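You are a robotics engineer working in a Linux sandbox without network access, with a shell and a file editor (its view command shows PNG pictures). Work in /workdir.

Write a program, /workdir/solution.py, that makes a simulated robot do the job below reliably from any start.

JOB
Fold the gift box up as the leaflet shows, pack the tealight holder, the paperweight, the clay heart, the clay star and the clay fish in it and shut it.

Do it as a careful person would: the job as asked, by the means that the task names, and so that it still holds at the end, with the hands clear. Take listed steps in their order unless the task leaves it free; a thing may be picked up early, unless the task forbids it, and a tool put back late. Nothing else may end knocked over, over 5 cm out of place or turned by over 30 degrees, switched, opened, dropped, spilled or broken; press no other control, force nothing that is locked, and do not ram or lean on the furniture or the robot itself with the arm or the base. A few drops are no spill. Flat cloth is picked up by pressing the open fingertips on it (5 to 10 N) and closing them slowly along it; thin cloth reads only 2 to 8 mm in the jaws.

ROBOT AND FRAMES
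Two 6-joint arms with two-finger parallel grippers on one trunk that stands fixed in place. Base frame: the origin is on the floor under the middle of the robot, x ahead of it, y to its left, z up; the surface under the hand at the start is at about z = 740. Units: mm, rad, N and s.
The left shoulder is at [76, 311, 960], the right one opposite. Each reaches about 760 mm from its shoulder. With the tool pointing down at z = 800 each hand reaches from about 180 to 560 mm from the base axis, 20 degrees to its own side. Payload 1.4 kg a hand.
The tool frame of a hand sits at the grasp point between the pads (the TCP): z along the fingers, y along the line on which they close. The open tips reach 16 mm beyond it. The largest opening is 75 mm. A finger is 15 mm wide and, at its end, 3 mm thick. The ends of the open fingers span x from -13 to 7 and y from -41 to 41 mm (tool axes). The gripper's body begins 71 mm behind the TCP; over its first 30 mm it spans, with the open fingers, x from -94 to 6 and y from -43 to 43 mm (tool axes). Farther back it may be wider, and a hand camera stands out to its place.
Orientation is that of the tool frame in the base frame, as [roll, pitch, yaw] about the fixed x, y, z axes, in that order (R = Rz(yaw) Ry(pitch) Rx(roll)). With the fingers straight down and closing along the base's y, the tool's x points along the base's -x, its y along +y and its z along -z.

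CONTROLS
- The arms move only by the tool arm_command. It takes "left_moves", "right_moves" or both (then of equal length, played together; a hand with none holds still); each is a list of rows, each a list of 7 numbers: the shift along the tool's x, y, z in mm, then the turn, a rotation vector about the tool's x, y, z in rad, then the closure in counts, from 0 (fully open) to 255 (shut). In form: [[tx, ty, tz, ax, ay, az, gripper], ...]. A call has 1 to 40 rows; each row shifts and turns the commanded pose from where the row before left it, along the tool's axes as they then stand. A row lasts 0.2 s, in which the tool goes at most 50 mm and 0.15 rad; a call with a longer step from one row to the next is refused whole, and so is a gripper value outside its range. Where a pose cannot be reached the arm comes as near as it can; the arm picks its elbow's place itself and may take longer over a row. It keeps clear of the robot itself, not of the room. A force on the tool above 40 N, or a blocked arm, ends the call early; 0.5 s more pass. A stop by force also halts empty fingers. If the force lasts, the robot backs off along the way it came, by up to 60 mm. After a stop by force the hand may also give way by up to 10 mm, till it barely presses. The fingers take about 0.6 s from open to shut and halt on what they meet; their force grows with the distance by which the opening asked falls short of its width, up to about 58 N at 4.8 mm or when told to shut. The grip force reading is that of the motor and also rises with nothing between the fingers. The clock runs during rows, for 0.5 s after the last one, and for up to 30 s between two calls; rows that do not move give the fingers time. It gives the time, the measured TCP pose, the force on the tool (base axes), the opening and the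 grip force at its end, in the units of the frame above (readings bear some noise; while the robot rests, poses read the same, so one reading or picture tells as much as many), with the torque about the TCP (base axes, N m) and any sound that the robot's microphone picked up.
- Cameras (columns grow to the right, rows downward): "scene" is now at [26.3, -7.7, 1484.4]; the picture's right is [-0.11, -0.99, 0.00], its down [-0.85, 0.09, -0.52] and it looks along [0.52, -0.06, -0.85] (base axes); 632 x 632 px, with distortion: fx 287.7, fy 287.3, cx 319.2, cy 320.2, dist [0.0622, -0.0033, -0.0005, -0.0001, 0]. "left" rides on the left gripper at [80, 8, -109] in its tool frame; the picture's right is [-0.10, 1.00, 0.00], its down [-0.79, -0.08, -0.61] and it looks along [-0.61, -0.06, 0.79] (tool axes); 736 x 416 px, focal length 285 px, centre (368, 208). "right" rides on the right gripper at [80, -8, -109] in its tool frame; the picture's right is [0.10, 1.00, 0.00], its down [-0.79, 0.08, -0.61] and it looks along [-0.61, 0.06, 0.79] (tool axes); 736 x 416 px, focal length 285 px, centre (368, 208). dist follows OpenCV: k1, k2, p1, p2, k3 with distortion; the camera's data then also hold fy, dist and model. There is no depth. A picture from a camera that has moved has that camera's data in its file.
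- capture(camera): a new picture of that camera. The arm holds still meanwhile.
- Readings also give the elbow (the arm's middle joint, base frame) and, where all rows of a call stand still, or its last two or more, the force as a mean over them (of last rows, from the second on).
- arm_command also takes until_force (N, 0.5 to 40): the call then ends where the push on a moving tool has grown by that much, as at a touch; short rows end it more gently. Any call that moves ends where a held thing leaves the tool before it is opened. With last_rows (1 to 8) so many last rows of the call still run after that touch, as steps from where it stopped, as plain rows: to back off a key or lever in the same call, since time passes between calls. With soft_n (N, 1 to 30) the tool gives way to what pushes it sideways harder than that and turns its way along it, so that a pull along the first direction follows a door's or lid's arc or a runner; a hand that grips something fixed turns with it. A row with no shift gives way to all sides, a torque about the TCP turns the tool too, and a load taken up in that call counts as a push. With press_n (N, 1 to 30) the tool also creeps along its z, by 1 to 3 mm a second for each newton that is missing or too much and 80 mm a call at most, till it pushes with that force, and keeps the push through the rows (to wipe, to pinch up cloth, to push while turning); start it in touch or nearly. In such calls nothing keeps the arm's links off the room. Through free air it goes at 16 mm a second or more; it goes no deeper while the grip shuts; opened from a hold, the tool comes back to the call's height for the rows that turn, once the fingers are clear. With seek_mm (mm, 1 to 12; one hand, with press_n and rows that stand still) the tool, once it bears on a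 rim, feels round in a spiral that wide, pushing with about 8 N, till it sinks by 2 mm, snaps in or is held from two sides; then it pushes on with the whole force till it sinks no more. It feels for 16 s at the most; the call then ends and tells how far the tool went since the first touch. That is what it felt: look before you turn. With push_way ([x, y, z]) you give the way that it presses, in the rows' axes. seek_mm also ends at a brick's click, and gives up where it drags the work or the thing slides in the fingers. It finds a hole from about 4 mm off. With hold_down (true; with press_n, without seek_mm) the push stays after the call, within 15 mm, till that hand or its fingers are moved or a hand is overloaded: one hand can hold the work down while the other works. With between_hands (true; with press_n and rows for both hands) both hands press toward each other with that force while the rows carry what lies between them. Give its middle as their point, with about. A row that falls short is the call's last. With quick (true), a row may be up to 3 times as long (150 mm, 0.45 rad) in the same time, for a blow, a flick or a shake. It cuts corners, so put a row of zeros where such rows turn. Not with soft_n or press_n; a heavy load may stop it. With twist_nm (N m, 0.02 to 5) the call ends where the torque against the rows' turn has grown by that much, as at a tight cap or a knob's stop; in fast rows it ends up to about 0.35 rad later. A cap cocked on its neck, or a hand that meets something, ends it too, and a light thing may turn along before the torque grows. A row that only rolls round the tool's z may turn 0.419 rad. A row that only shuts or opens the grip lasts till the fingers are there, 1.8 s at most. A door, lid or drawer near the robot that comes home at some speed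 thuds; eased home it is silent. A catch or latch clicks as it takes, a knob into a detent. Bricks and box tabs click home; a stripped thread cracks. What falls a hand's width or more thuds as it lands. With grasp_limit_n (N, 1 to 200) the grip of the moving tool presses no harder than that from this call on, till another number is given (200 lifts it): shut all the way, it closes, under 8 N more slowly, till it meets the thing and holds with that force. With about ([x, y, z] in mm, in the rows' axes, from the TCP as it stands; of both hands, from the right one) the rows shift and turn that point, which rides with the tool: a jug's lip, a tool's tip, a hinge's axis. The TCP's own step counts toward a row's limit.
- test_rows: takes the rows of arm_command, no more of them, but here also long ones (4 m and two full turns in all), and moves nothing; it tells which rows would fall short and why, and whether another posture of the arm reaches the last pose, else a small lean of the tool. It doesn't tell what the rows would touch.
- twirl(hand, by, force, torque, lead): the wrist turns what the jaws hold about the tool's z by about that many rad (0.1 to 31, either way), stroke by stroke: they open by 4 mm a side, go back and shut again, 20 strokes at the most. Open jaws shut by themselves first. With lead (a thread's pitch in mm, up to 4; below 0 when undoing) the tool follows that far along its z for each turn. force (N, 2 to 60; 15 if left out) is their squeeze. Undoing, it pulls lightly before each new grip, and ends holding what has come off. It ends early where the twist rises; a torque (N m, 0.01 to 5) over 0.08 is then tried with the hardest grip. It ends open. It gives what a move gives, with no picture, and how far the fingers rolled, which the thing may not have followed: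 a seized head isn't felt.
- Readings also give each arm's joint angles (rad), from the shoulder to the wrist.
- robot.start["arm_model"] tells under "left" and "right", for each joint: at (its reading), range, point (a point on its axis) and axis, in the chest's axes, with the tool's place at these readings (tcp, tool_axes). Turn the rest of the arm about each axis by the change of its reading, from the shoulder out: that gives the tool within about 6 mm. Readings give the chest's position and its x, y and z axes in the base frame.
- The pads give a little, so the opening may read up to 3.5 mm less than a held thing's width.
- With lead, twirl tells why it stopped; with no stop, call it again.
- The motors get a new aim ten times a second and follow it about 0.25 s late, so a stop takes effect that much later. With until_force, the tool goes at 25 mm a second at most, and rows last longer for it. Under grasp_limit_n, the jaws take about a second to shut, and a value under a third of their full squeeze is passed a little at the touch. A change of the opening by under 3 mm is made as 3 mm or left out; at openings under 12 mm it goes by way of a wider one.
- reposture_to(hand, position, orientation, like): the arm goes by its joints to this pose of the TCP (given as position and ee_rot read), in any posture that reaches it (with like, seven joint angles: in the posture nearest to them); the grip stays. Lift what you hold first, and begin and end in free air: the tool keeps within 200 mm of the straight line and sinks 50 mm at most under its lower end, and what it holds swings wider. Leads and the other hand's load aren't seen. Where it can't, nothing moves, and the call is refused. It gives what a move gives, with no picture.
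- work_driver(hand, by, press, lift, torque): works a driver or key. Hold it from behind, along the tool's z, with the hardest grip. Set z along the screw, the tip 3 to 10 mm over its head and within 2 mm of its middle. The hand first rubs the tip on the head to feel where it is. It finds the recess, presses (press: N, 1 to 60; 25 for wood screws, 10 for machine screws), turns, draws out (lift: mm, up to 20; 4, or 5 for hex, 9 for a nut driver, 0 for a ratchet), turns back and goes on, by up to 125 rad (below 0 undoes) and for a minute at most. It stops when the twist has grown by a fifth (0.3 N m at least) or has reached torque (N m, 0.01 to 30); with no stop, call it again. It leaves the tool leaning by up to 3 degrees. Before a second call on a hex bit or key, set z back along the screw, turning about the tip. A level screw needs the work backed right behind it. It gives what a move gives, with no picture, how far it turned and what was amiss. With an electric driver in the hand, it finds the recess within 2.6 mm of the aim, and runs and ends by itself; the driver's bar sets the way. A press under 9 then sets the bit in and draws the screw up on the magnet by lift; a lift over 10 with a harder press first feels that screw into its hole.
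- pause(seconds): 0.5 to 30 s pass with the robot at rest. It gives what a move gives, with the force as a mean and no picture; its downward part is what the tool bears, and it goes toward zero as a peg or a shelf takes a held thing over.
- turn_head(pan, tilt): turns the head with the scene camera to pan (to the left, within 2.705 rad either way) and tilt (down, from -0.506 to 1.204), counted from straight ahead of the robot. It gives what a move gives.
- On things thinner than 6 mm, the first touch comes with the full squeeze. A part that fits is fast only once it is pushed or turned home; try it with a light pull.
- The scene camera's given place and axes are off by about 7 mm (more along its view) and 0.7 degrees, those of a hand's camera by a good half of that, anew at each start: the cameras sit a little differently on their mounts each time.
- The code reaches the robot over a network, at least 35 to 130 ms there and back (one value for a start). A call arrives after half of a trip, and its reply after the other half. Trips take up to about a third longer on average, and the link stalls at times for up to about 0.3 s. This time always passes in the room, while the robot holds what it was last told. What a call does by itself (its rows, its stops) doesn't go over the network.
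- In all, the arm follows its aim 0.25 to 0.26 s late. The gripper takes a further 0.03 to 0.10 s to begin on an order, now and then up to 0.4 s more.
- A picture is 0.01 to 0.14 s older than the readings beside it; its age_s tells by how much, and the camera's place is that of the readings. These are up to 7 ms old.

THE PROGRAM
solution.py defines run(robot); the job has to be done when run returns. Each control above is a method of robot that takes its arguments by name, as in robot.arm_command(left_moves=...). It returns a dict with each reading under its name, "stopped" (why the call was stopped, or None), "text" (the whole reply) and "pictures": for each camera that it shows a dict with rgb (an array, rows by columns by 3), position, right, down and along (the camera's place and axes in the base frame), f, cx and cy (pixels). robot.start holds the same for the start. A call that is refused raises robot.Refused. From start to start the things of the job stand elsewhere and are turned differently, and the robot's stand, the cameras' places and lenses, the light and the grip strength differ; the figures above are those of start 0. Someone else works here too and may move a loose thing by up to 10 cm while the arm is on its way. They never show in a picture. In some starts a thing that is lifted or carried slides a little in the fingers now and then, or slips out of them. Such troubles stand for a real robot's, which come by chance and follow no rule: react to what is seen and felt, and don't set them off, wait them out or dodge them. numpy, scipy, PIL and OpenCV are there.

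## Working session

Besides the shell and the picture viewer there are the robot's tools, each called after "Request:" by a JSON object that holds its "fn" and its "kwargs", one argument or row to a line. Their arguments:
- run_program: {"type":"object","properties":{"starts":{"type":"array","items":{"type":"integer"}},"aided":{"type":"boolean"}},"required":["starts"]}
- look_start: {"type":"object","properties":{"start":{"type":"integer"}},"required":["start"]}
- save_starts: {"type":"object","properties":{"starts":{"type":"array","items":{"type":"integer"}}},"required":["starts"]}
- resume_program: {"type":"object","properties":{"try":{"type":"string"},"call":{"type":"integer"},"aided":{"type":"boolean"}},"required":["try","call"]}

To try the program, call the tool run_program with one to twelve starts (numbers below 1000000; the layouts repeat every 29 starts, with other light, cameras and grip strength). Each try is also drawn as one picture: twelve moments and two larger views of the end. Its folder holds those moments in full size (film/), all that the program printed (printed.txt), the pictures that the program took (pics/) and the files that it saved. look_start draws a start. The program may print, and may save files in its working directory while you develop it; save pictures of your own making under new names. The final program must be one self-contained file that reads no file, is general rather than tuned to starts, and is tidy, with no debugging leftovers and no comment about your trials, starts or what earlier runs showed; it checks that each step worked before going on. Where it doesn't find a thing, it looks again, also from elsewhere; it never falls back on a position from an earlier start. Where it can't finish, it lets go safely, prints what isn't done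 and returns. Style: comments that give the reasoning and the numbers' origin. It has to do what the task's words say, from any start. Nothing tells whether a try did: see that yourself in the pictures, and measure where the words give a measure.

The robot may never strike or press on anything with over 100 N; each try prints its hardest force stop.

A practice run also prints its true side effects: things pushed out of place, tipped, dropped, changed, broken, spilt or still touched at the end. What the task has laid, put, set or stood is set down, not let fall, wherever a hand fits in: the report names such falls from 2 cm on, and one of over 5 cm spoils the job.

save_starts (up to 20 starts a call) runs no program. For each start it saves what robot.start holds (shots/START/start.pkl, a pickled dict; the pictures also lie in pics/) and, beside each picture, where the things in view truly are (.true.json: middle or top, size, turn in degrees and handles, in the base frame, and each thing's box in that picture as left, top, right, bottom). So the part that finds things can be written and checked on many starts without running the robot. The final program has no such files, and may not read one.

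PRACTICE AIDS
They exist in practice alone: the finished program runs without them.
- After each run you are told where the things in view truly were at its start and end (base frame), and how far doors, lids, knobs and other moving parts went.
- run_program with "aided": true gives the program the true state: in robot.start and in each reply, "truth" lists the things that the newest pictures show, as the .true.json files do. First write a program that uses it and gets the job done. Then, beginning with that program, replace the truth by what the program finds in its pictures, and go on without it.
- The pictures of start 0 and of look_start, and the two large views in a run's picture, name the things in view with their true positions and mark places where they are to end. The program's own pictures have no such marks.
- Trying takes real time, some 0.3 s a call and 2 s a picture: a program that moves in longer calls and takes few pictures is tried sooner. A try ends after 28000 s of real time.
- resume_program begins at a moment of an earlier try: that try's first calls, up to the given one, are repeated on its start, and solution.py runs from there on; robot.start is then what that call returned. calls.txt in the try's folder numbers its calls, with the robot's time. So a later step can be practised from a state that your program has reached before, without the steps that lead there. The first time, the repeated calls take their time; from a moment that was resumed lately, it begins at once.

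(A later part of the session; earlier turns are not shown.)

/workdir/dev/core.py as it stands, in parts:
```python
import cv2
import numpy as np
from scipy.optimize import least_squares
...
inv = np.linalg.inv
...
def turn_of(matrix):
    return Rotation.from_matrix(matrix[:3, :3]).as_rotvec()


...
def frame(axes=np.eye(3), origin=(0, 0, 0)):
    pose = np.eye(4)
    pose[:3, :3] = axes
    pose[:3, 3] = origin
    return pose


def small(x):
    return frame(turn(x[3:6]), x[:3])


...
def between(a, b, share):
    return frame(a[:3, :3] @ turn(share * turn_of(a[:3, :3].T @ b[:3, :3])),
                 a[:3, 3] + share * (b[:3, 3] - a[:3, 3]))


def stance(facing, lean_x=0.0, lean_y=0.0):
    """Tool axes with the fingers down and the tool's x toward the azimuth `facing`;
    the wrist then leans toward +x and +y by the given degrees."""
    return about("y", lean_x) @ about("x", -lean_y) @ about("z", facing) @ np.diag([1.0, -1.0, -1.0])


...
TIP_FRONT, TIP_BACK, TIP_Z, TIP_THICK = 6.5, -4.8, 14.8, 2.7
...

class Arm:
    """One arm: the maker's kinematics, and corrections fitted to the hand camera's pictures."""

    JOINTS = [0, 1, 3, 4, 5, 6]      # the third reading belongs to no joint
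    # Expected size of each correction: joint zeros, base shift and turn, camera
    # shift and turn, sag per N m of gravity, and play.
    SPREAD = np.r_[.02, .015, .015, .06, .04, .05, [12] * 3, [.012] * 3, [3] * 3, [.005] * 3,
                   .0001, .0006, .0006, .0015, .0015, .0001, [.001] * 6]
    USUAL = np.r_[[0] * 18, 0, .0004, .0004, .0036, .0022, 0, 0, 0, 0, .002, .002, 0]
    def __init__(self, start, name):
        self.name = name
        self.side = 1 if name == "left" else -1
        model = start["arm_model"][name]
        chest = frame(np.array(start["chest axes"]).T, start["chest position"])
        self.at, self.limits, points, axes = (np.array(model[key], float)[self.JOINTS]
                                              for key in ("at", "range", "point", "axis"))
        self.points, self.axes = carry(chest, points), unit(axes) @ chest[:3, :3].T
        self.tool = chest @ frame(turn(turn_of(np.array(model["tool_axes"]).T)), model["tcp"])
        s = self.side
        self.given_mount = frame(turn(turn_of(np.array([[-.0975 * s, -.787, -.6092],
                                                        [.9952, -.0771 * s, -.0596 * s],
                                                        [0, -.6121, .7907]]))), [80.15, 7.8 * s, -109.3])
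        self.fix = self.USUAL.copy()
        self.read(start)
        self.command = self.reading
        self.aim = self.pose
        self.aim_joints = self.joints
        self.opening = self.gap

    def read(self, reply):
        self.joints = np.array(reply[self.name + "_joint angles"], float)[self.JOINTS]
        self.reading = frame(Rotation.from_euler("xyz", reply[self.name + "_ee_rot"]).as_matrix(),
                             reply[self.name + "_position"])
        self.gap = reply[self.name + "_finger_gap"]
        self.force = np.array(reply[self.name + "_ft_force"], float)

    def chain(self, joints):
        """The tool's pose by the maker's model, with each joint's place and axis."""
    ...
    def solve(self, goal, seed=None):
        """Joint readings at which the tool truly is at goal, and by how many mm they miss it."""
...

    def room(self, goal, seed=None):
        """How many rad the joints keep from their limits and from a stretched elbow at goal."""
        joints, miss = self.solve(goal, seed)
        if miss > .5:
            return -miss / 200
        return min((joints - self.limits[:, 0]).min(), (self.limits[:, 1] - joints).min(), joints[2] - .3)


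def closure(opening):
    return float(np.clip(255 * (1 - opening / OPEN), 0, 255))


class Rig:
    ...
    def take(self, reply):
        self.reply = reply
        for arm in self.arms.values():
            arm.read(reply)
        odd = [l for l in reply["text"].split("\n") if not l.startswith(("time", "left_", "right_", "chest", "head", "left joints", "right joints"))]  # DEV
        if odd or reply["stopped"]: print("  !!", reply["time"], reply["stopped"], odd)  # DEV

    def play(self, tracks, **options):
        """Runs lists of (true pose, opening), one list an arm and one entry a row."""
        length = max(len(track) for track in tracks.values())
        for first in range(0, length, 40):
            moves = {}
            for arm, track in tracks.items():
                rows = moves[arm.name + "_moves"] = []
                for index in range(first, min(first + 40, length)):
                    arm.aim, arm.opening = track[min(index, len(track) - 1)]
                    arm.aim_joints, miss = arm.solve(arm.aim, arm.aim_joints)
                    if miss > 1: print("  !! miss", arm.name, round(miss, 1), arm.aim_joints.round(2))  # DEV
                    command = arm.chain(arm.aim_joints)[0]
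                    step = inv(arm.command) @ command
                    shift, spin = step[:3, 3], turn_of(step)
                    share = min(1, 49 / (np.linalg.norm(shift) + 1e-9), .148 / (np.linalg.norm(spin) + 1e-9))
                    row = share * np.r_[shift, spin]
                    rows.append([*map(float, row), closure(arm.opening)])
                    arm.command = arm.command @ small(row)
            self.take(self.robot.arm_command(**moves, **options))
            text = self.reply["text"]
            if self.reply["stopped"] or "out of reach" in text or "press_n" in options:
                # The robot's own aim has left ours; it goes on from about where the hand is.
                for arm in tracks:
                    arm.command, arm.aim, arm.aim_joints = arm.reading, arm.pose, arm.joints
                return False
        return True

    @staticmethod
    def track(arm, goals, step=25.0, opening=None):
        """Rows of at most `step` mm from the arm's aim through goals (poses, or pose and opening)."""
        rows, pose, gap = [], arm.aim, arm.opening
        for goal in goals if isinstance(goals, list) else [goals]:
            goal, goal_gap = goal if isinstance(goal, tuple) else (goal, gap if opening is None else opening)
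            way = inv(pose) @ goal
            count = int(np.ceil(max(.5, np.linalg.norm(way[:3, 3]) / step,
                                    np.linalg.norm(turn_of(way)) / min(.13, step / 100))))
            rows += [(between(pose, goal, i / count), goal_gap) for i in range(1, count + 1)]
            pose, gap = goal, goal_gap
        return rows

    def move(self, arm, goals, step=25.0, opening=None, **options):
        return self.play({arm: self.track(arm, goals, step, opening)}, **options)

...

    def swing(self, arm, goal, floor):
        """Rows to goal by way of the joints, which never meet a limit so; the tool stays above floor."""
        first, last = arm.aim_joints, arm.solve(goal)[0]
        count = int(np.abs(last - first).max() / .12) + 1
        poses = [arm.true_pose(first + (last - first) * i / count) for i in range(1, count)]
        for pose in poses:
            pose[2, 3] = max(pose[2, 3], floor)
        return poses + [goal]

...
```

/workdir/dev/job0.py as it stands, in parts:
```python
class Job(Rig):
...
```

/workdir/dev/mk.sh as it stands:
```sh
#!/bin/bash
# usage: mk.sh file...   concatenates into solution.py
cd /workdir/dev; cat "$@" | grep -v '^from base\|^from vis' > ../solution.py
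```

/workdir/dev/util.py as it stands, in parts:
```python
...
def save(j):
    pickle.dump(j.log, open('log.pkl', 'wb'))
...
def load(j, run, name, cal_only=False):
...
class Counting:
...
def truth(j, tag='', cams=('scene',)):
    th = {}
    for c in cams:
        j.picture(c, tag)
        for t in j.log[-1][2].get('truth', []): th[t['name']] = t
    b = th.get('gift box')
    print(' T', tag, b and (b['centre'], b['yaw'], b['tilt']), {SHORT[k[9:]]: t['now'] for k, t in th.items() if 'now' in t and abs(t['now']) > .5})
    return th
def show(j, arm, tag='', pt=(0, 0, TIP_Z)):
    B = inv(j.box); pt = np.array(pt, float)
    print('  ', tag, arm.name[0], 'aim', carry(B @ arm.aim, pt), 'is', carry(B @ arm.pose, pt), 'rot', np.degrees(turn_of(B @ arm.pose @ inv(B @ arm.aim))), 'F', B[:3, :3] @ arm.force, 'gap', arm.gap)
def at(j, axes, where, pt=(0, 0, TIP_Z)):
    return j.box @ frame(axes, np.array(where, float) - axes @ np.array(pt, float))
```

View /workdir/tmp/m.png

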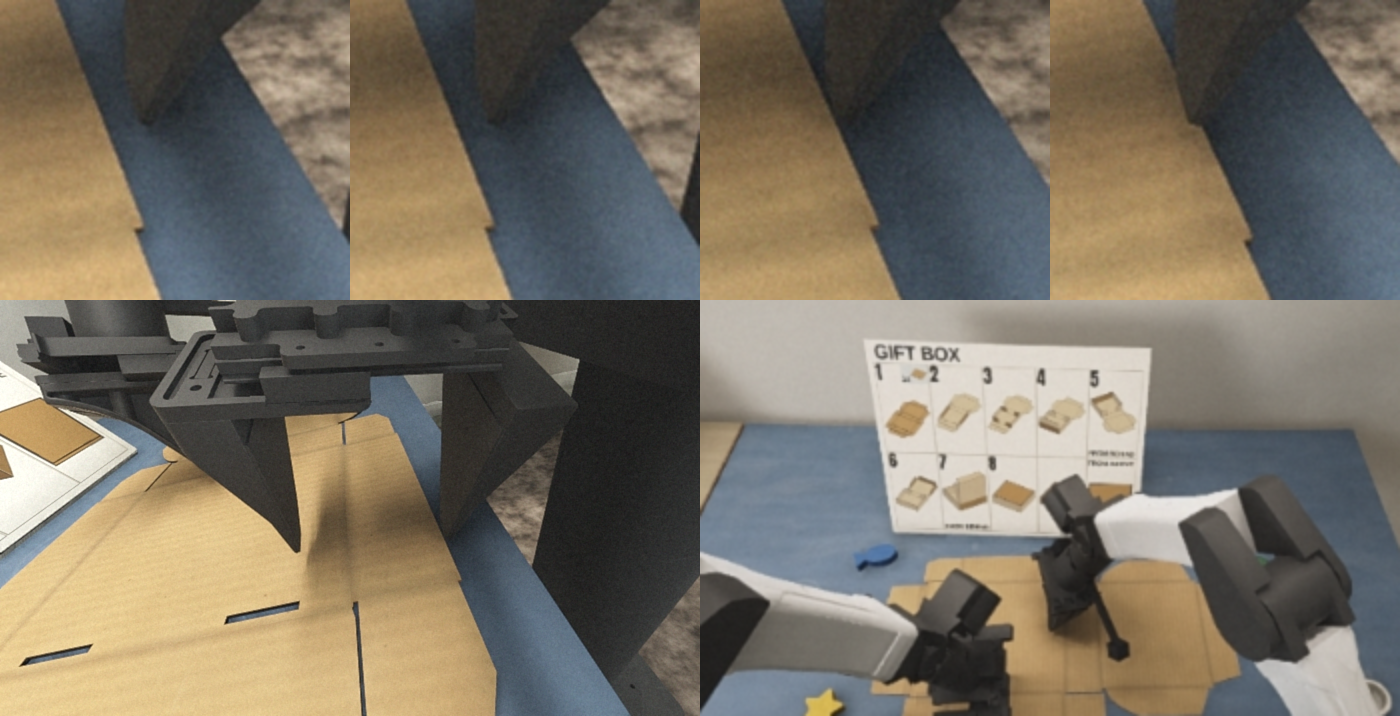

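```bash
cd /workdir; cat >> dev/util.py <<'E'
import builtins
def print(*a):
    with open('out.txt', 'a') as f: builtins.print(*a, file=f)
E
cat > dev/o <<'E'
#!/bin/bash
d=$(ls -d /workdir/runs/* | tail -1); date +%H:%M; cat $d/out.txt; tail -8 $d/printed.txt
E
chmod +x dev/o
cat > dev/e5.py <<'E'
def run(robot):
    j=Job(Counting(robot));L,R=j.left,j.right;load(j,'007','cal')
    H=stance(200,-5,-25);hp=(TIP_FRONT,0,TIP_Z)
    j.move(R,j.swing(R,at(j,H,(0,-65,60),hp),800),40,opening=0)
    j.move(R,[at(j,H,(0,-65,z),hp) for z in (10,-30)],10);show(j,R,'hold',hp)
    truth(j)
    p=(TIP_FRONT,-37.5,TIP_Z)
    for lean,pre in ((-12,20),(-12,35),(-30,25)):
        A=stance(90,lean,15)
        j.move(L,j.swing(L,at(j,A,(-165,60,50),p),790),40)
        print('try',lean,pre)
        for x,z in ((-160,6),(-155,1),(-149,0),(-140,0),(-147+pre,0),(-147+pre,3),(-147+pre,6),(-147+pre,10),(-147+pre,16),(-147+pre+4,24)):
            j.move(L,at(j,A,(x,60,z),p),10);show(j,L,'',p)
            if z>0 and x>-148: th=truth(j,f'{x},{z}',('left',))
        if th['gift box right side']['now']>10: break
    for x,z in ((-110,35),(-95,40),(-80,38),(-65,32)):
        j.move(L,at(j,A,(x,60,z),p),10);show(j,L,'',p);truth(j,f'{x},{z}',('left',))
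    j.move(L,[at(j,A,(-130,60,45),p),at(j,A,(-130,60,80),p)],10);truth(j,'rel',('left',))
    robot.pause(seconds=10)
    truth(j,'',('left','scene'))
    save(j)
E
dev/mk.sh core.py see.py job0.py util.py e5.py
```

```text
(no output)
```

Request:
{"fn": "resume_program", "kwargs": {
  "try": "runs/007_start18",
  "call": 47,
  "aided": true
}}

```text
start 18: the program ran to its end; ended at 158 s after 64 calls; force stops 0; side effects: gift is still touched; picture: runs/008_start18/film.png
truly, at the start (base frame, mm): gift box middle [412.0, 99.0, 741.0], turned -178.0 degrees; tealight holder middle [312.0, -414.0, 749.0], turned 127.0 degrees; gift box inside top [412.0, 97.0, 743.0], turned -178.0 degrees; paperweight middle [535.0, -299.0, 749.0], turned -63.0 degrees; clay heart middle [388.0, 496.0, 748.0], turned 177.0 degrees; clay star middle [292.0, 346.0, 748.0], turned -171.0 degrees; clay fish middle [554.0, 331.0, 748.0], turned 111.0 degrees; gift box right lid wing middle [307.0, -127.0, 741.0], turned to 0.0 degrees (shut 90.0, open 0.0); gift box right back ear middle [294.0, -17.0, 741.0], turned to 0.0 degrees (shut 90.0, open 0.0); gift box lid middle [419.0, -121.0, 741.0], turned to 0.0 degrees (shut 90.0, open 0.0); gift box back wall middle [416.0, -14.0, 741.0], turned to -0.0 degrees (shut 90.0, open 0.0); gift box lid flap middle [422.0, -223.0, 741.0], turned to 0.0 degrees (shut 90.0, open 0.0); gift box right side middle [290.0, 95.0, 741.0], turned to 0.0 degrees (shut 90.0, open 0.0); gift box left lid wing middle [531.0, -120.0, 741.0], turned to 0.0 degrees (shut 90.0, open 0.0); gift box left back ear middle [538.0, -9.0, 741.0], turned to 0.0 degrees (shut 90.0, open 0.0); gift box left side middle [534.0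, 102.0, 741.0], turned to 0.0 degrees (shut 90.0, open 0.0)
truly, at the end (base frame, mm): gift box middle [425.0, 110.0, 741.0], turned 179.0 degrees; tealight holder middle [312.0, -414.0, 749.0], turned 127.0 degrees; gift box inside top [425.0, 108.0, 743.0], turned 179.0 degrees; paperweight middle [535.0, -299.0, 749.0], turned -63.0 degrees; clay heart middle [388.0, 496.0, 748.0], turned 177.0 degrees; clay star middle [292.0, 346.0, 748.0], turned -171.0 degrees; clay fish middle [554.0, 331.0, 748.0], turned 111.0 degrees; gift box back wall middle [424.0, -2.0, 741.0], turned to 0.0 degrees (shut 90.0, open 0.0); gift box right side middle [303.0, 111.0, 742.0], turned to 0.1 degrees (shut 90.0, open 0.0); gift box left back ear middle [546.0, -3.0, 742.0], turned to 0.1 degrees (shut 90.0, open 0.0); gift box right front ear middle [304.0, 223.0, 742.0], turned to 0.0 degrees (shut 90.0, open 0.0); gift box right back ear middle [302.0, -1.0, 742.0], turned to 0.1 degrees (shut 90.0, open 0.0); gift box left side middle [547.0, 109.0, 742.0], turned to 0.1 degrees (shut 90.0, open 0.0); gift box lid middle [423.0, -109.0, 741.0], turned to -0.0 degrees (shut 90.0, open 0.0); gift box front wall middle [426.0, 222.0, 742.0], turned to -0.0 degrees (shut 90.0, open 0.0); gift box left lid wing middle [535.0, -114.0, 742.0], turned to 0.0 degrees (shut 90.0, open 0.0)
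truly, parts that move: gift box right lid wing turns from 90 (shut) to 0 (open) degrees: 0 at the start, 0 to 0 on the way, 0 at the end; gift box right back ear turns from 90 (shut) to 0 (open) degrees: 0 at the start, 0 to 0.1 on the way, 0.1 at the end; gift box lid turns from 90 (shut) to 0 (open) degrees: 0 at the start, 0 to 0 on the way, -0 at the end; gift box back wall turns from 90 (shut) to 0 (open) degrees: -0 at the start, -0 to -0 on the way, 0 at the end; gift box lid flap turns from 90 (shut) to 0 (open) degrees: 0 at the start, 0 to 0 on the way, 0 at the end; gift box right side turns from 90 (shut) to 0 (open) degrees: 0 at the start, 0 to 0.1 on the way, 0.1 at the end; gift box left lid wing turns from 90 (shut) to 0 (open) degrees: 0 at the start, 0 to 0 on the way, 0 at the end; gift box left back ear turns from 90 (shut) to 0 (open) degrees: 0 at the start, 0 to 0.1 on the way, 0.1 at the end
```

```bash
/workdir/dev/o
```

```text
10:50
   hold r aim [ -0. -65. -30.] is [  4.4 -56.9   1.1] rot [2.6 0.  0. ] F [-2.  -4.2 13.1] gap 0.0
 T  ([416.0, 104.0, 741.0], -178.0, 0) {}
try -12 20
    l aim [-160.   60.    6.] is [-159.2   59.6    6.5] rot [-0.1 -0.3  0.3] F [-1.  -1.5 -2.1] gap 75.0
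    l aim [-155.   60.    1.] is [-155.5   62.1    0.7] rot [0.  0.1 0.3] F [-1.7  0.1  1.7] gap 75.0
    l aim [-149.   60.    0.] is [-152.9   61.9    0.9] rot [-0.1  1.   0.2] F [-2.8  1.5  2.2] gap 75.0
    l aim [-140.   60.    0.] is [-150.6   62.6    0.5] rot [-0.1  2.3  0.2] F [-3.8  1.1  2.2] gap 75.0
    l aim [-127.   60.    0.] is [-143.    62.8    0.5] rot [-0.1  3.4  0.1] F [-3.9  0.9  3. ] gap 75.0
    l aim [-127.   60.    3.] is [-139.5   65.     1.3] rot [0.4 2.8 0.2] F [-2.   0.2  0. ] gap 75.0
 T -127,3 ([418.0, 106.0, 741.0], -179.0, 0) {}
    l aim [-127.   60.    6.] is [-138.4   65.1    3.6] rot [0.4 2.7 0.1] F [-2.2 -0.6 -2.8] gap 75.0
 T -127,6 ([419.0, 107.0, 741.0], -179.0, 0) {}
    l aim [-127.   60.   10.] is [-129.6   61.4    9.6] rot [-0.1  1.1  0.2] F [-0.1 -0.3 -1.7] gap 75.0
 T -127,10 ([419.0, 107.0, 741.0], -179.0, 0) {}
    l aim [-127.   60.   16.] is [-128.5   61.7   16.1] rot [-0.1  0.7  0.1] F [ 1.  -1.2 -2.9] gap 75.0
 T -127,16 ([419.0, 107.0, 741.0], -179.0, 0) {}
    l aim [-123.   60.   24.] is [-125.2   62.    23.1] rot [-0.1  0.6  0.1] F [ 1.2 -2.4 -3.3] gap 75.0
 T -123,24 ([419.0, 107.0, 741.0], -179.0, 0) {}
try -12 35
    l aim [-160.   60.    6.] is [-158.4   59.9    6.7] rot [-0.1 -0.2  0.1] F [0.5 0.6 0.9] gap 75.0
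    l aim [-155.   60.    1.] is [-155.3   61.1    1. ] rot [0.2 0.1 0.3] F [-3.8  1.9  2. ] gap 75.0
    l aim [-149.   60.    0.] is [-147.9   60.6    1.5] rot [-0.1  0.1  0.2] F [-1.8  1.6  1.2] gap 75.0
    l aim [-140.   60.    0.] is [-147.2   61.8    0.4] rot [-0.2  1.5  0.2] F [-3.7  0.9  2.2] gap 75.0
    l aim [-112.   60.    0.] is [-144.5   63.7    0.1] rot [0.1 7.  0.1] F [-7.   1.3  5.5] gap 75.0
    l aim [-112.   60.    3.] is [-133.9   66.     1.5] rot [1.1 4.6 0.4] F [-0.7 -1.5 -1.4] gap 75.0
 T -112,3 ([422.0, 108.0, 741.0], -180.0, 0) {}
    l aim [-112.   60.    6.] is [-131.3   67.2    2.7] rot [1.2 4.3 0.3] F [ 0.9 -2.2 -3.6] gap 75.0
 T -112,6 ([424.0, 109.0, 741.0], 180.0, 0) {}
    l aim [-112.   60.   10.] is [-121.7   64.7    7.1] rot [0.5 2.  0.1] F [-1.3  0.6 -0.6] gap 75.0
 T -112,10 ([425.0, 109.0, 741.0], 179.0, 0) {}
    l aim [-112.   60.   16.] is [-113.6   60.4   15.1] rot [-0.1  0.6  0.2] F [-2.  -0.5 -3.6] gap 75.0
 T -112,16 ([425.0, 109.0, 741.0], 179.0, 0) {}
    l aim [-108.   60.   24.] is [-108.7   61.7   23. ] rot [ 0.1  0.5 -0. ] F [-0.4  0.  -1.5] gap 75.0
 T -108,24 ([425.0, 109.0, 741.0], 179.0, 0) {}
try -30 25
  !! 131.8 None ["left hand out of reach, approached as far as the arm can: row 3 (row 3: the arm would meet the robot's body; short by 10.0 mm and 0.0 rad)"]
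    l aim [-163.    60.7   35.1] is [-163.    60.7   35.1] rot [-0.  0. -0.] F [-0.2  0.8  0.9] gap 75.0
  !! 132.6 None ["left hand out of reach, approached as far as the arm can: row 1 (row 1: the arm would meet the robot's body; short by 9.0 mm and 0.0 rad)"]
    l aim [-163.    60.7   35.1] is [-163.    60.7   35.1] rot [-0.  0. -0.] F [0.5 0.3 1.1] gap 75.0
  !! 133.4 None ["left hand out of reach, approached as far as the arm can: row 1 (row 1: the arm would meet the robot's body; short by 5.0 mm and 0.0 rad)"]
    l aim [-161.4   60.9   31. ] is [-161.4   60.9   31. ] rot [0. 0. 0.] F [-0.6 -0.2  2.8] gap 75.0
    l aim [-140.   60.    0.] is [-142.4   60.8    1.7] rot [0.1 0.2 0.1] F [-4.4  3.1  8.7] gap 74.8
    l aim [-122.   60.   -0.] is [-140.9   63.     0.5] rot [ 0.6  3.  -0.8] F [-15.1   4.   25.9] gap 75.0
    l aim [-122.   60.    3.] is [-141.    62.9    1.1] rot [ 0.8  3.5 -0.7] F [-9.7  2.  15. ] gap 75.0
 T -122,3 ([425.0, 110.0, 741.0], 179.0, 0) {}
    l aim [-122.   60.    6.] is [-141.    62.8    1.5] rot [ 0.7  3.7 -0.8] F [-8.7  1.7  9. ] gap 75.0
 T -122,6 ([425.0, 110.0, 741.0], 179.0, 0) {}
    l aim [-122.   60.   10.] is [-131.1   63.4    5.9] rot [ 1.   2.1 -0. ] F [ 1.2 -0.4 -2.8] gap 75.0
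 T -122,10 ([425.0, 110.0, 741.0], 179.0, 0) {}
    l aim [-122.   60.   16.] is [-123.7   59.5   14. ] rot [ 0.3  0.6 -0.2] F [ 1.4 -1.1 -3.1] gap 75.0
 T -122,16 ([425.0, 110.0, 741.0], 179.0, 0) {}
    l aim [-118.   60.   24.] is [-119.4   60.4   21.1] rot [ 0.5  0.5 -0. ] F [-0.4 -0.2 -1.8] gap 75.0
 T -118,24 ([425.0, 110.0, 741.0], 179.0, 0) {}
    l aim [-110.   60.   35.] is [-111.2   60.5   31.7] rot [ 0.4  0.6 -0. ] F [-0.7 -0.1 -1.7] gap 75.0
 T -110,35 ([425.0, 110.0, 741.0], 179.0, 0) {}
    l aim [-95.  60.  40.] is [-94.1  58.9  39.9] rot [-0.   0.   0.1] F [-2.1 -0.  -0.7] gap 75.0
 T -95,40 ([425.0, 110.0, 741.0], 179.0, 0) {}
    l aim [-80.  60.  38.] is [-80.4  60.3  39. ] rot [0.2 0.  0.1] F [-1.2  0.8  0.7] gap 75.0
 T -80,38 ([425.0, 110.0, 741.0], 179.0, 0) {}
    l aim [-65.  60.  32.] is [-66.   60.3  31.2] rot [0.2 0.4 0.2] F [-0.7 -1.1 -2.7] gap 75.0
 T -65,32 ([425.0, 110.0, 741.0], 179.0, 0) {}
 T rel ([425.0, 110.0, 741.0], 179.0, 0) {}
 T  ([425.0, 110.0, 741.0], 179.0, 0) {}
```

```bash
cd /workdir; cat > dev/e6.py <<'E'
def run(robot):
    j=Job(Counting(robot));L,R=j.left,j.right;load(j,'007','cal')
    D=[]
    def rec(a): D.append((a.name,a.aim_joints.copy(),a.joints.copy(),a.force.copy(),np.array(j.reply[a.name+'_wrist_torque']),*a.chain(a.joints)))
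    hp=(TIP_FRONT,0,TIP_Z)
    for H,xy in ((stance(180,0,0),(-20,260)),(stance(120,-10,25),(0,280))):
        j.move(L,j.swing(L,at(j,H,(*xy,60),hp),800),40,opening=0)
        j.move(L,at(j,H,(*xy,5),hp),15);rec(L)
        for d in ((0,0,-15),(0,0,-40),(25,0,-40),(-25,0,-40),(0,25,-40),(0,-25,-40),(0,0,-60),(0,0,-20),(0,0,20)):
            j.move(L,at(j,H,np.r_[xy,0]+d,hp),15);rec(L);show(j,L,'',hp)
    j.move(L,at(j,H,(*xy,3),hp),15)
    r=robot.arm_command(left_moves=[[0,0,0,0,0,0,255]]*10,press_n=15,hold_down=True);j.take(r);show(j,L,'press',hp)
    j.take(robot.arm_command(left_moves=[[0,0,-20,0,0,0,255]]));show(j,L,'back20',hp)
    j.take(robot.arm_command(left_moves=[[0,0,-20,0,0,0,255]]));show(j,L,'back40',hp)
    j.take(robot.arm_command(left_moves=[[0,0,10,0,0,0,255]]*8,until_force=4));show(j,L,'until',hp)
    j.take(robot.arm_command(left_moves=[[0,0,-20,0,0,0,255]]));show(j,L,'back20',hp)
    pickle.dump(D,open('D.pkl','wb'))
E
dev/mk.sh core.py see.py job0.py util.py e6.py
cat > tmp/st.py <<'E'
import pickle,glob,numpy as np
np.set_printoptions(precision=2,suppress=True,linewidth=170)
D=pickle.load(open(sorted(glob.glob('/workdir/runs/*/D.pkl'))[-1],'rb'))
E=np.array([d[1]-d[2] for d in D]);Tq=np.array([-(np.cross(d[7],d[5][:3,3]-d[6])@d[3]/1000+d[7]@d[4]) for d in D])
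for k in range(6):
    a=np.polyfit(E[:,k],Tq[:,k],1);print(k,a,np.std(Tq[:,k]-np.polyval(a,E[:,k])),np.ptp(Tq[:,k]))
E
```

```text
(no output)
```

Request:
{"fn": "resume_program", "kwargs": {
  "try": "runs/007_start18",
  "call": 47
}}

```text
start 18: the program ran to its end; ended at 132 s after 28 calls; force stops 0; side effects: none; picture: runs/009_start18/film.png
truly, at the start (base frame, mm): gift box middle [412.0, 99.0, 741.0], turned -178.0 degrees; tealight holder middle [312.0, -414.0, 749.0], turned 127.0 degrees; gift box inside top [412.0, 97.0, 743.0], turned -178.0 degrees; paperweight middle [535.0, -299.0, 749.0], turned -63.0 degrees; clay heart middle [388.0, 496.0, 748.0], turned 177.0 degrees; clay star middle [292.0, 346.0, 748.0], turned -171.0 degrees; clay fish middle [554.0, 331.0, 748.0], turned 111.0 degrees; gift box right lid wing middle [307.0, -127.0, 741.0], turned to 0.0 degrees (shut 90.0, open 0.0); gift box right back ear middle [294.0, -17.0, 741.0], turned to 0.0 degrees (shut 90.0, open 0.0); gift box lid middle [419.0, -121.0, 741.0], turned to 0.0 degrees (shut 90.0, open 0.0); gift box back wall middle [416.0, -14.0, 741.0], turned to -0.0 degrees (shut 90.0, open 0.0); gift box lid flap middle [422.0, -223.0, 741.0], turned to 0.0 degrees (shut 90.0, open 0.0); gift box right side middle [290.0, 95.0, 741.0], turned to 0.0 degrees (shut 90.0, open 0.0); gift box left lid wing middle [531.0, -120.0, 741.0], turned to 0.0 degrees (shut 90.0, open 0.0); gift box left back ear middle [538.0, -9.0, 741.0], turned to 0.0 degrees (shut 90.0, open 0.0); gift box left side middle [534.0, 102.0, 741.0], turned to 0.0 degrees (shut 90.0, open 0.0)
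truly, at the end (base frame, mm): gift box middle [412.0, 99.0, 741.0], turned -178.0 degrees; tealight holder middle [312.0, -414.0, 749.0], turned 127.0 degrees; gift box inside top [412.0, 97.0, 743.0], turned -178.0 degrees; paperweight middle [535.0, -299.0, 749.0], turned -63.0 degrees; clay heart middle [388.0, 496.0, 748.0], turned 177.0 degrees; clay star middle [292.0, 346.0, 748.0], turned -171.0 degrees; clay fish middle [554.0, 331.0, 748.0], turned 111.0 degrees; gift box inner wall middle [407.0, 268.0, 741.0], turned to -0.0 degrees (shut 90.0, open 0.0); gift box wall top middle [408.0, 240.0, 741.0], turned to -0.0 degrees (shut 90.0, open 0.0); gift box front wall middle [409.0, 211.0, 741.0], turned to -0.0 degrees (shut 90.0, open 0.0); gift box right front ear middle [287.0, 207.0, 741.0], turned to -0.0 degrees (shut 90.0, open 0.0); gift box left front ear middle [531.0, 215.0, 741.0], turned to -0.0 degrees (shut 90.0, open 0.0); gift box right side middle [290.0, 95.0, 741.0], turned to 0.0 degrees (shut 90.0, open 0.0); gift box left side middle [534.0, 102.0, 741.0], turned to 0.0 degrees (shut 90.0, open 0.0); gift box lid flap middle [422.0, -223.0, 741.0], turned to 0.0 degrees (shut 90.0, open 0.0); gift box back wall middle [416.0, -14.0, 741.0], turned to -0.0 degrees (shut 90.0, open 0.0)
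truly, parts that move: gift box right lid wing turns from 90 (shut) to 0 (open) degrees: 0 at the start, 0 to 0 on the way, 0 at the end; gift box right back ear turns from 90 (shut) to 0 (open) degrees: 0 at the start, 0 to 0 on the way, 0 at the end; gift box lid turns from 90 (shut) to 0 (open) degrees: 0 at the start, 0 to 0 on the way, 0 at the end; gift box back wall turns from 90 (shut) to 0 (open) degrees: -0 at the start, -0 to -0 on the way, -0 at the end; gift box lid flap turns from 90 (shut) to 0 (open) degrees: 0 at the start, 0 to 0 on the way, 0 at the end; gift box right side turns from 90 (shut) to 0 (open) degrees: 0 at the start, 0 to 0 on the way, 0 at the end; gift box left lid wing turns from 90 (shut) to 0 (open) degrees: 0 at the start, 0 to 0 on the way, 0 at the end; gift box left back ear turns from 90 (shut) to 0 (open) degrees: 0 at the start, 0 to 0 on the way, 0 at the end
```

```bash
/workdir/dev/o; python3 /workdir/tmp/st.py
```

```text
10:52
    l aim [-20. 260. -15.] is [-17.4 260.9  -1.8] rot [ 0.1 -0.5  0.1] F [ 0.1  0.6 10.9] gap 0.0
    l aim [-20. 260. -40.] is [-17.3 261.7  -4.4] rot [ 0.1 -0.1  0.1] F [-4.2  0.3 23.6] gap 0.0
    l aim [  5. 260. -40.] is [-16.  260.3  -3. ] rot [-0.3  4.8  0.1] F [-4.  -0.2 20.2] gap 0.0
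    l aim [-45. 260. -40.] is [-18.5 263.6  -4.4] rot [ 0.6 -4.5  0.3] F [ 3.  -0.5 24.6] gap 0.0
    l aim [-20. 285. -40.] is [-17.4 265.6  -4.1] rot [-4.2  0.3  0.4] F [-3.8 -4.6 21.3] gap 0.0
    l aim [-20. 235. -40.] is [-17.5 258.3  -4.1] rot [4.6 0.6 0.1] F [-3.5  4.1 20.4] gap 0.0
    l aim [-20. 260. -60.] is [-18.2 262.2  -8.1] rot [ 0.8  1.5 -0.1] F [-5.6 -1.  33.3] gap 0.0
    l aim [-20. 260. -20.] is [-17.  262.5  -1.8] rot [ 0.9  0.3 -0.1] F [ 2.6 -0.2 10.9] gap 0.0
    l aim [-20. 260.  20.] is [-18.7 260.9  20.6] rot [ 0.3  0.1 -0.1] F [ 1.7  0.4 -2.6] gap 0.0
    l aim [  0. 280. -15.] is [  0.7 280.4  -1.2] rot [-0.  -0.4  0.2] F [-3.3 -1.   9.5] gap 0.0
    l aim [  0. 280. -40.] is [  1.2 280.1  -4.3] rot [-1.7  0.3  1.8] F [-6.5  1.1 25. ] gap 0.0
    l aim [ 25. 280. -40.] is [  2.1 278.6  -3.8] rot [-2.   5.5  3.2] F [-10.1   1.7  24. ] gap 0.0
    l aim [-25. 280. -40.] is [ -0.1 281.9  -4.2] rot [-2.1 -4.7  1.6] F [-2.8  1.4 24.5] gap 0.0
    l aim [  0. 305. -40.] is [  1.  284.2  -3.9] rot [-6.4 -0.   2.1] F [-7.  -3.4 23.7] gap 0.0
    l aim [  0. 255. -40.] is [  1.  277.3  -4.2] rot [2.4 0.6 3. ] F [-6.4  7.9 27.7] gap 0.0
    l aim [  0. 280. -60.] is [ -1.  279.6  -9.3] rot [-3.2  1.5  3.3] F [-10.2   2.6  36.3] gap 0.0
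    l aim [  0. 280. -20.] is [  1.3 279.9  -1.5] rot [-1.8  0.4  2.1] F [ 2.6  3.1 10.5] gap 0.0
    l aim [  0. 280.  20.] is [ -2.1 277.6  20.1] rot [-0.9  0.5  0.8] F [ 4.9  2.6 -2.8] gap 0.0
   press l aim [  0. 280.   3.] is [  4.1 276.3  -2.3] rot [0.4 0.5 1.6] F [-6.1  2.6 16.8] gap 0.0
   back20 l aim [  0. 280.   3.] is [  3.9 277.7   0. ] rot [0.3 0.1 0.4] F [ 2.   1.2 -0.2] gap 0.0
   back40 l aim [  0. 280.   3.] is [ -3.8 282.4  10.4] rot [-0.   0.4 -0. ] F [ 1.8  0.6 -2.3] gap 0.0
  !! 131.4 stopped in row 3 (left hand): the force on the tool changed by as much as was asked; the commanded pose now lies on the row's line, as far along as the tool got ["stopped in row 3 (left hand): the force on the tool changed by as much as was asked; the commanded pose now lies on the row's line, as far along as the tool got"]
   until l aim [  0. 280.   3.] is [  0.5 278.3   0.3] rot [0.1 0.  0.1] F [0.8 0.3 1. ] gap 0.0
   back20 l aim [  0. 280.   3.] is [ -6.2 284.8  14.3] rot [-0.1  0.5 -0.1] F [-4.  -2.7  0. ] gap 0.0
0 [79.47 -0.13] 0.24474972503398276 4.620371979518325
1 [71.14  0.11] 0.5760474609733935 10.318596625804112
2 [73.42  0.17] 0.8128869434093695 5.416887269286368
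3 [13.62  0.43] 0.6115413025617592 3.8260996569609844
4 [12.82 -0.03] 0.17769947832032879 2.4483328963079747
5 [12.16 -0.  ] 0.12817784848199418 0.8312571963759134
```

```bash
cd /workdir; python3 - <<'E'
s=open('dev/core.py').read()
a=s.index('    def play(self');b=s.index('    def swing(self')
s=s[:a]+'''    def play(self, tracks, **options):
        """Runs lists of Aims, one list an arm and one Aim a row."""
        length = max(len(track) for track in tracks.values())
        for first in range(0, length, 40):
            moves = {}
            for arm, track in tracks.items():
                rows = moves[arm.name + "_moves"] = []
                for index in range(first, min(first + 40, length)):
                    arm.aim, arm.opening, arm.push = track[min(index, len(track) - 1)]
                    arm.aim_joints, miss = arm.solve(arm.aim, arm.aim_joints)
                    if miss > 1: print("  !! miss", arm.name, round(miss, 1), arm.aim_joints.round(2))  # DEV
                    step = inv(arm.command) @ arm.chain(arm.aim_joints + arm.wind_up())[0]
                    shift, spin = step[:3, 3], turn_of(step)
                    share = min(1, 49 / (np.linalg.norm(shift) + 1e-9), .148 / (np.linalg.norm(spin) + 1e-9))
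                    row = share * np.r_[shift, spin]
                    rows.append([*map(float, row), closure(arm.opening)])
                    arm.command = arm.command @ small(row)
            self.take(self.robot.arm_command(**moves, **options))
            if self.reply["stopped"] or "out of reach" in self.reply["text"]:
                # The robot's own aim has left ours; it goes on from about where the hand is.
                for arm in tracks:
                    arm.command, arm.aim, arm.aim_joints, arm.push = arm.reading, arm.pose, arm.joints, np.zeros(6)
                return False
        return True

    @staticmethod
    def track(arm, goals, step=25.0, opening=None):
        """Rows of at most `step` mm from the arm's aim through goals (poses or Aims)."""
        rows, last = [], Aim(arm.aim, arm.opening, arm.push)
        for goal in goals if isinstance(goals, list) else [goals]:
            goal = goal if isinstance(goal, Aim) else Aim(goal, None, np.zeros(6))
            if goal.opening is None:
                goal = goal._replace(opening=last.opening if opening is None else opening)
            way = inv(last.pose) @ goal.pose
            count = int(np.ceil(max(.5, np.linalg.norm(way[:3, 3]) / step, np.linalg.norm(goal.push[:3] - last.push[:3]) / (step / 3),
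                                    np.linalg.norm(turn_of(way)) / min(.13, step / 100))))
            rows += [Aim(between(last.pose, goal.pose, s), goal.opening, last.push + s * (goal.push - last.push))
                     for s in np.arange(1, count + 1) / count]
            last = goal
        return rows

    def move(self, arm, goals, step=25.0, opening=None, **options):
        return self.play({arm: self.track(arm, goals, step, opening)}, **options)

    def grip(self, arm, opening, **options):
        return self.play({arm: [Aim(arm.aim, opening, arm.push)]}, **options)

'''+s[b:]
s=s.replace('''    def room(self''','''    def wind_up(self):
        """How far the joints' aims must lead for the soft arm to give its push."""
        tool, points, axes = self.chain(self.aim_joints)
        torque = np.cross(axes, tool[:3, 3] - points) @ self.push[:3] + axes @ self.push[3:]
        return torque / 1000 / self.STIFFNESS

    def room(self''')
s=s.replace('''        self.opening = self.gap
''','''        self.opening = self.gap
        self.push = np.zeros(6)
''')
s=s.replace('''    USUAL =''','''    STIFFNESS = np.array([80, 80, 80, 10, 10, 10.])      # N m a rad, from pressing on the table
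    USUAL =''')
s=s.replace('''class Arm:''','''# One row's aim: the tool's true pose, the opening, and the push (N, and N mm about the TCP).
Aim = namedtuple("Aim", "pose opening push")


class Arm:''').replace('import cv2\n','from collections import namedtuple\n\nimport cv2\n',1)
open('dev/core.py','w').write(s)
s=open('dev/util.py').read()
a=s.index('def at(');b=s.index('import builtins')
s=s[:a]+'''def at(j, axes, where, pt=(0, 0, TIP_Z), F=None, gap=None):
    P = j.box @ frame(axes, np.array(where, float) - axes @ np.array(pt, float))
    if F is None and gap is None: return P
    F = j.box[:3, :3] @ np.array((0, 0, 0) if F is None else F, float)
    return Aim(P, gap, np.r_[F, np.cross(P[:3, :3] @ np.array(pt, float), F)])
'''+s[b:]
open('dev/util.py','w').write(s)
E
cat > dev/e5.py <<'E'
def run(robot):
    j=Job(Counting(robot));L,R=j.left,j.right;load(j,'007','cal')
    H=stance(250,0,-20);hp=(TIP_FRONT,0,TIP_Z);hx=(40,-10)
    j.move(R,j.swing(R,at(j,H,(*hx,60),hp),800),40,opening=0)
    j.move(R,[at(j,H,(*hx,10),hp),at(j,H,(*hx,2),hp),at(j,H,(*hx,0),hp,F=(0,0,-25))],10);show(j,R,'hold',hp)
    truth(j)
    p=(TIP_FRONT,-37.5,TIP_Z);y=10
    for lean,pre in ((-8,5),(-8,8),(-18,8)):
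        A=stance(90,lean,20)
        j.move(L,j.swing(L,at(j,A,(-160,y,50),p),790),40)
        print('try',lean,pre)
        for x,z,f in ((-155,6,0),(-151,0,0),(-147,0,2),(-147,0,pre),(-147,3,pre),(-147,6,pre),(-147,10,pre),(-147,14,pre),(-145,20,pre),(-140,26,pre/2)):
            j.move(L,at(j,A,(x,y,z),p,F=(f,0,0)),10);show(j,L,'',p)
            if z>0 and x>-148: th=truth(j,f'{x},{z}',('left',))
        if th['gift box right side']['now']>10: break
    else: save(j);return
    for x,z in ((-110,35),(-95,40),(-80,38),(-65,32)):
        j.move(L,at(j,A,(x,y,z),p),10);show(j,L,'',p);truth(j,f'{x},{z}',('left',))
    j.move(L,[at(j,A,(-130,y,45),p),at(j,A,(-130,y,80),p)],10);truth(j,'rel',('left',))
    robot.pause(seconds=10)
    truth(j,'',('left','scene'))
    save(j)
E
dev/mk.sh core.py see.py job0.py util.py e5.py
```

```text
(no output)
```

Request:
{"fn": "resume_program", "kwargs": {
  "try": "runs/007_start18",
  "call": 47,
  "aided": true
}}

```text
start 18: the program ran to its end; ended at 143 s after 54 calls; force stops 0; side effects: gift is still touched; picture: runs/010_start18/film.png
truly, at the start (base frame, mm): gift box middle [412.0, 99.0, 741.0], turned -178.0 degrees; tealight holder middle [312.0, -414.0, 749.0], turned 127.0 degrees; gift box inside top [412.0, 97.0, 743.0], turned -178.0 degrees; paperweight middle [535.0, -299.0, 749.0], turned -63.0 degrees; clay heart middle [388.0, 496.0, 748.0], turned 177.0 degrees; clay star middle [292.0, 346.0, 748.0], turned -171.0 degrees; clay fish middle [554.0, 331.0, 748.0], turned 111.0 degrees; gift box right lid wing middle [307.0, -127.0, 741.0], turned to 0.0 degrees (shut 90.0, open 0.0); gift box right back ear middle [294.0, -17.0, 741.0], turned to 0.0 degrees (shut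 90.0, open 0.0); gift box lid middle [419.0, -121.0, 741.0], turned to 0.0 degrees (shut 90.0, open 0.0); gift box back wall middle [416.0, -14.0, 741.0], turned to -0.0 degrees (shut 90.0, open 0.0); gift box lid flap middle [422.0, -223.0, 741.0], turned to 0.0 degrees (shut 90.0, open 0.0); gift box right side middle [290.0, 95.0, 741.0], turned to 0.0 degrees (shut 90.0, open 0.0); gift box left lid wing middle [531.0, -120.0, 741.0], turned to 0.0 degrees (shut 90.0, open 0.0); gift box left back ear middle [538.0, -9.0, 741.0], turned to 0.0 degrees (shut 90.0, open 0.0); gift box left side middle [534.0, 102.0, 741.0], turned to 0.0 degrees (shut 90.0, open 0.0)
truly, at the end (base frame, mm): gift box middle [412.0, 99.0, 741.0], turned -178.0 degrees; tealight holder middle [312.0, -414.0, 749.0], turned 127.0 degrees; gift box inside top [412.0, 97.0, 743.0], turned -178.0 degrees; paperweight middle [535.0, -299.0, 749.0], turned -63.0 degrees; clay star middle [292.0, 346.0, 748.0], turned -171.0 degrees; clay fish middle [554.0, 331.0, 748.0], turned 111.0 degrees; gift box right side middle [290.0, 95.0, 742.0], turned to 0.5 degrees (shut 90.0, open 0.0); gift box left side middle [534.0, 102.0, 741.0], turned to 0.1 degrees (shut 90.0, open 0.0); gift box back wall middle [416.0, -14.0, 741.0], turned to 0.1 degrees (shut 90.0, open 0.0); gift box front wall middle [409.0, 211.0, 741.0], turned to 0.0 degrees (shut 90.0, open 0.0); gift box right front ear middle [287.0, 207.0, 742.0], turned to -0.0 degrees (shut 90.0, open 0.0); gift box left back ear middle [538.0, -9.0, 742.0], turned to 0.1 degrees (shut 90.0, open 0.0); gift box right back ear middle [294.0, -17.0, 742.0], turned to 0.1 degrees (shut 90.0, open 0.0); gift box left front ear middle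 [531.0, 215.0, 742.0], turned to 0.0 degrees (shut 90.0, open 0.0); gift box wall top middle [408.0, 240.0, 742.0], turned to -0.0 degrees (shut 90.0, open 0.0); gift box inner wall middle [407.0, 268.0, 742.0], turned to -0.0 degrees (shut 90.0, open 0.0)
truly, parts that move: gift box right lid wing turns from 90 (shut) to 0 (open) degrees: 0 at the start, 0 to 0 on the way, 0 at the end; gift box right back ear turns from 90 (shut) to 0 (open) degrees: 0 at the start, 0 to 0.1 on the way, 0.1 at the end; gift box lid turns from 90 (shut) to 0 (open) degrees: 0 at the start, 0 to 0 on the way, 0 at the end; gift box back wall turns from 90 (shut) to 0 (open) degrees: -0 at the start, -0 to 0.1 on the way, 0.1 at the end; gift box lid flap turns from 90 (shut) to 0 (open) degrees: 0 at the start, 0 to 0 on the way, 0 at the end; gift box right side turns from 90 (shut) to 0 (open) degrees: 0 at the start, 0 to 3.3 on the way, 0.5 at the end; gift box left lid wing turns from 90 (shut) to 0 (open) degrees: 0 at the start, 0 to 0 on the way, 0 at the end; gift box left back ear turns from 90 (shut) to 0 (open) degrees: 0 at the start, 0 to 0.1 on the way, 0.1 at the end
```

```bash
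/workdir/dev/o
```

```text
10:55
   hold r aim [ 40. -10.  -0.] is [ 34.5 -13.1  -5.3] rot [-1.2  1.2 -0. ] F [-2.2 -1.2 25.1] gap 0.0
 T  ([412.0, 99.0, 741.0], -178.0, 0) {}
try -8 5
    l aim [-155.   10.    6.] is [-154.1    8.7    7.2] rot [-0.3 -0.2  0.2] F [-0.9 -0.2  0.1] gap 75.0
    l aim [-151.   10.    0.] is [-151.9   11.     0.2] rot [-0.   0.1  0.1] F [-2.7  3.6  2.6] gap 75.0
    l aim [-147.   10.    0.] is [-145.1   11.2    1. ] rot [-0.1 -0.5  0.3] F [-0.6 -0.1 -0.8] gap 75.0
    l aim [-147.   10.    0.] is [-143.3   12.6    0.8] rot [ 0.1 -0.8  0.3] F [-7.8  1.2  2.3] gap 75.0
    l aim [-147.   10.    3.] is [-143.2   12.3    1.4] rot [ 0.1 -0.8  0.3] F [-3.6  0.6 -2.4] gap 75.0
 T -147,3 ([412.0, 99.0, 741.0], -178.0, 0) {}
    l aim [-147.   10.    6.] is [-143.    12.1    4.1] rot [ 0.1 -0.9  0.3] F [-4.1  0.3 -1.9] gap 75.0
 T -147,6 ([412.0, 99.0, 741.0], -178.0, 0) {'ns': 3.3}
    l aim [-147.   10.   10.] is [-142.3   12.4    7.9] rot [ 0.2 -1.   0.3] F [-1.9  0.1 -3.2] gap 75.0
 T -147,10 ([412.0, 99.0, 741.0], -178.0, 0) {}
    l aim [-147.   10.   14.] is [-110.2   -2.    23.6] rot [-2.4 -7.5  0.9] F [ 2.5 -1.7 -3.1] gap 75.0
 T -147,14 ([412.0, 99.0, 741.0], -178.0, 0) {}
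    l aim [-145.   10.   20.] is [-109.6    0.7   27.8] rot [-2.2 -7.4  0.9] F [-0.3  0.1 -1.3] gap 75.0
 T -145,20 ([412.0, 99.0, 741.0], -178.0, 0) {}
    l aim [-140.   10.   26.] is [-123.     6.3   28.6] rot [-0.6 -3.9  0.3] F [-0.2  0.7  0.1] gap 75.0
 T -140,26 ([412.0, 99.0, 741.0], -178.0, 0) {}
try -8 8
    l aim [-155.   10.    6.] is [-153.     8.7    6.8] rot [-0.3 -0.2  0. ] F [-1.  -1.1  1.5] gap 75.0
    l aim [-151.   10.    0.] is [-152.1   10.6    0.5] rot [0.  0.1 0.1] F [-2.4  2.3  0.7] gap 75.0
    l aim [-147.   10.    0.] is [-144.8    9.9    1.6] rot [ 0.  -0.4  0.1] F [-4.5  2.4  0.2] gap 75.0
    l aim [-147.   10.    0.] is [-141.7   11.9    1.8] rot [ 0.6 -1.2  0. ] F [-8.6  1.  -1.4] gap 75.0
    l aim [-147.   10.    3.] is [-141.9   11.8    1.6] rot [ 0.6 -1.2  0.1] F [-6.9  1.4  0.4] gap 75.0
 T -147,3 ([412.0, 99.0, 741.0], -178.0, 0) {}
    l aim [-147.   10.    6.] is [-141.9   11.8    1.6] rot [ 0.6 -1.2  0.1] F [-7.2  1.   1.1] gap 75.0
 T -147,6 ([412.0, 99.0, 741.0], -178.0, 0) {}
  !! 127.6 None ['left hand out of reach, approached as far as the arm can: row 1 (row 1: the arm would meet the other arm; short by 4.0 mm and 0.0 rad)']
    l aim [-141.9   11.8    1.6] is [-141.9   11.8    1.6] rot [ 0.  0. -0.] F [-7.6  1.2  0.5] gap 75.0
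 T -147,10 ([412.0, 99.0, 741.0], -178.0, 0) {}
  !! 128.4 None ['left hand out of reach, approached as far as the arm can: row 1 (row 1: the arm would meet the other arm; short by 20.0 mm and 0.07 rad)']
    l aim [-141.8   11.9    1.6] is [-141.8   11.9    1.6] rot [ 0.  0. -0.] F [-7.5  1.8  0.3] gap 75.0
 T -147,14 ([412.0, 99.0, 741.0], -178.0, 0) {}
  !! 129.3 None ['left hand out of reach, approached as far as the arm can: row 1 (row 1: the arm would meet the other arm; short by 23.0 mm and 0.07 rad)']
    l aim [-141.8   11.9    1.6] is [-141.8   11.9    1.6] rot [ 0.  0. -0.] F [-6.5  1.5  1.5] gap 75.0
 T -145,20 ([412.0, 99.0, 741.0], -178.0, 0) {}
  !! 130.2 None ['left hand out of reach, approached as far as the arm can: row 1 (row 1: the arm would meet the other arm; short by 17.0 mm and 0.035 rad)']
    l aim [-141.8   11.9    1.6] is [-141.8   11.9    1.6] rot [ 0.  0. -0.] F [-7.4  0.3 -0.1] gap 75.0
 T -140,26 ([412.0, 99.0, 741.0], -178.0, 0) {}
try -18 8
    l aim [-155.   10.    6.] is [-103.5  -12.    20.6] rot [ -3.8 -10.9   1.1] F [-1.7  1.7  1.8] gap 75.0
    l aim [-151.   10.   -0.] is [-98.3 -12.3  15.1] rot [ -3.8 -11.1   1.1] F [-0.2  0.6  4. ] gap 75.0
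    l aim [-147.   10.   -0.] is [-81.8 -15.1  23.1] rot [ -4.5 -13.4   1.5] F [-1.5  2.2 -1.1] gap 75.0
  !! 135.4 None ['left hand out of reach, approached as far as the arm can: row 1 (row 1: the arm would meet the other arm; short by 6.0 mm and 0.017 rad)']
    l aim [-69.4 -19.2  30. ] is [-69.4 -19.2  30. ] rot [ 0.  0. -0.] F [-2.6  2.5  1.3] gap 75.0
    l aim [-147.   10.    3.] is [-93.9  -8.4  27.7] rot [ -3.3 -11.8   2.5] F [-0.2  0.6  1.3] gap 75.0
 T -147,3 ([412.0, 99.0, 741.0], -178.0, 0) {}
    l aim [-147.   10.    6.] is [-94.8  -7.8  30.4] rot [ -3.3 -11.7   2.6] F [ 1.  -0.4 -0.8] gap 75.0
 T -147,6 ([412.0, 99.0, 741.0], -178.0, 0) {}
    l aim [-147.   10.   10.] is [-95.5  -6.4  33. ] rot [ -2.9 -11.4   2.6] F [ 0.   0.  -2.6] gap 75.0
 T -147,10 ([412.0, 99.0, 741.0], -178.0, 0) {}
    l aim [-147.   10.   14.] is [-96.1  -6.   36.6] rot [ -2.9 -11.4   2.6] F [-0.5  0.7 -2.4] gap 75.0
 T -147,14 ([412.0, 99.0, 741.0], -178.0, 0) {}
    l aim [-145.   10.   20.] is [-93.9  -6.1  42.2] rot [ -2.9 -11.3   2.6] F [-2.7  1.1 -1.1] gap 75.0
 T -145,20 ([412.0, 99.0, 741.0], -178.0, 0) {}
    l aim [-140.   10.   26.] is [-113.7    1.    36. ] rot [-1.5 -5.9  1.2] F [ 0.4 -1.4 -0.3] gap 75.0
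 T -140,26 ([412.0, 99.0, 741.0], -178.0, 0) {}
```

```bash
cd /workdir; python3 - <<'E'
import pickle,numpy as np,cv2
L=pickle.load(open('runs/010_start18/log.pkl','rb'))
ims=[L[i][2]['pictures']['left']['rgb'][::-1,::-1][170:330,380:530] for i in (1,2,3,4)]
for i in (1,2,3,4): print([(t['name'][9:],t['now']) for t in L[i][2]['truth'] if 'now' in t])
a=np.hstack([cv2.resize(i,None,fx=2.5,fy=2.5,interpolation=cv2.INTER_CUBIC) for i in ims])
cv2.imwrite('tmp/m.png',(255*(a[:,:,::-1]/255)**.7).astype(np.uint8))
E
```

```text
[('right side', 0.2), ('left side', 0.1), ('right front ear', -0.0), ('back wall', 0.1), ('right back ear', 0.0), ('front wall', 0.0), ('left back ear', 0.1), ('left front ear', 0.0), ('wall top', -0.0)]
[('right side', 3.3), ('left side', 0.1), ('right front ear', -0.0), ('back wall', 0.1), ('right back ear', 0.0), ('front wall', 0.0), ('left back ear', 0.1), ('left front ear', 0.0), ('wall top', -0.0)]
[('right side', 0.5), ('left side', 0.1), ('back wall', 0.1), ('right front ear', -0.0), ('right back ear', 0.0), ('front wall', 0.0), ('left back ear', 0.1), ('left front ear', 0.0), ('wall top', -0.0)]
[('right side', 0.5), ('left side', 0.1), ('back wall', 0.1), ('right back ear', 0.0), ('right front ear', -0.0), ('front wall', 0.0), ('left back ear', 0.1), ('left front ear', 0.0), ('wall top', -0.0)]
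```

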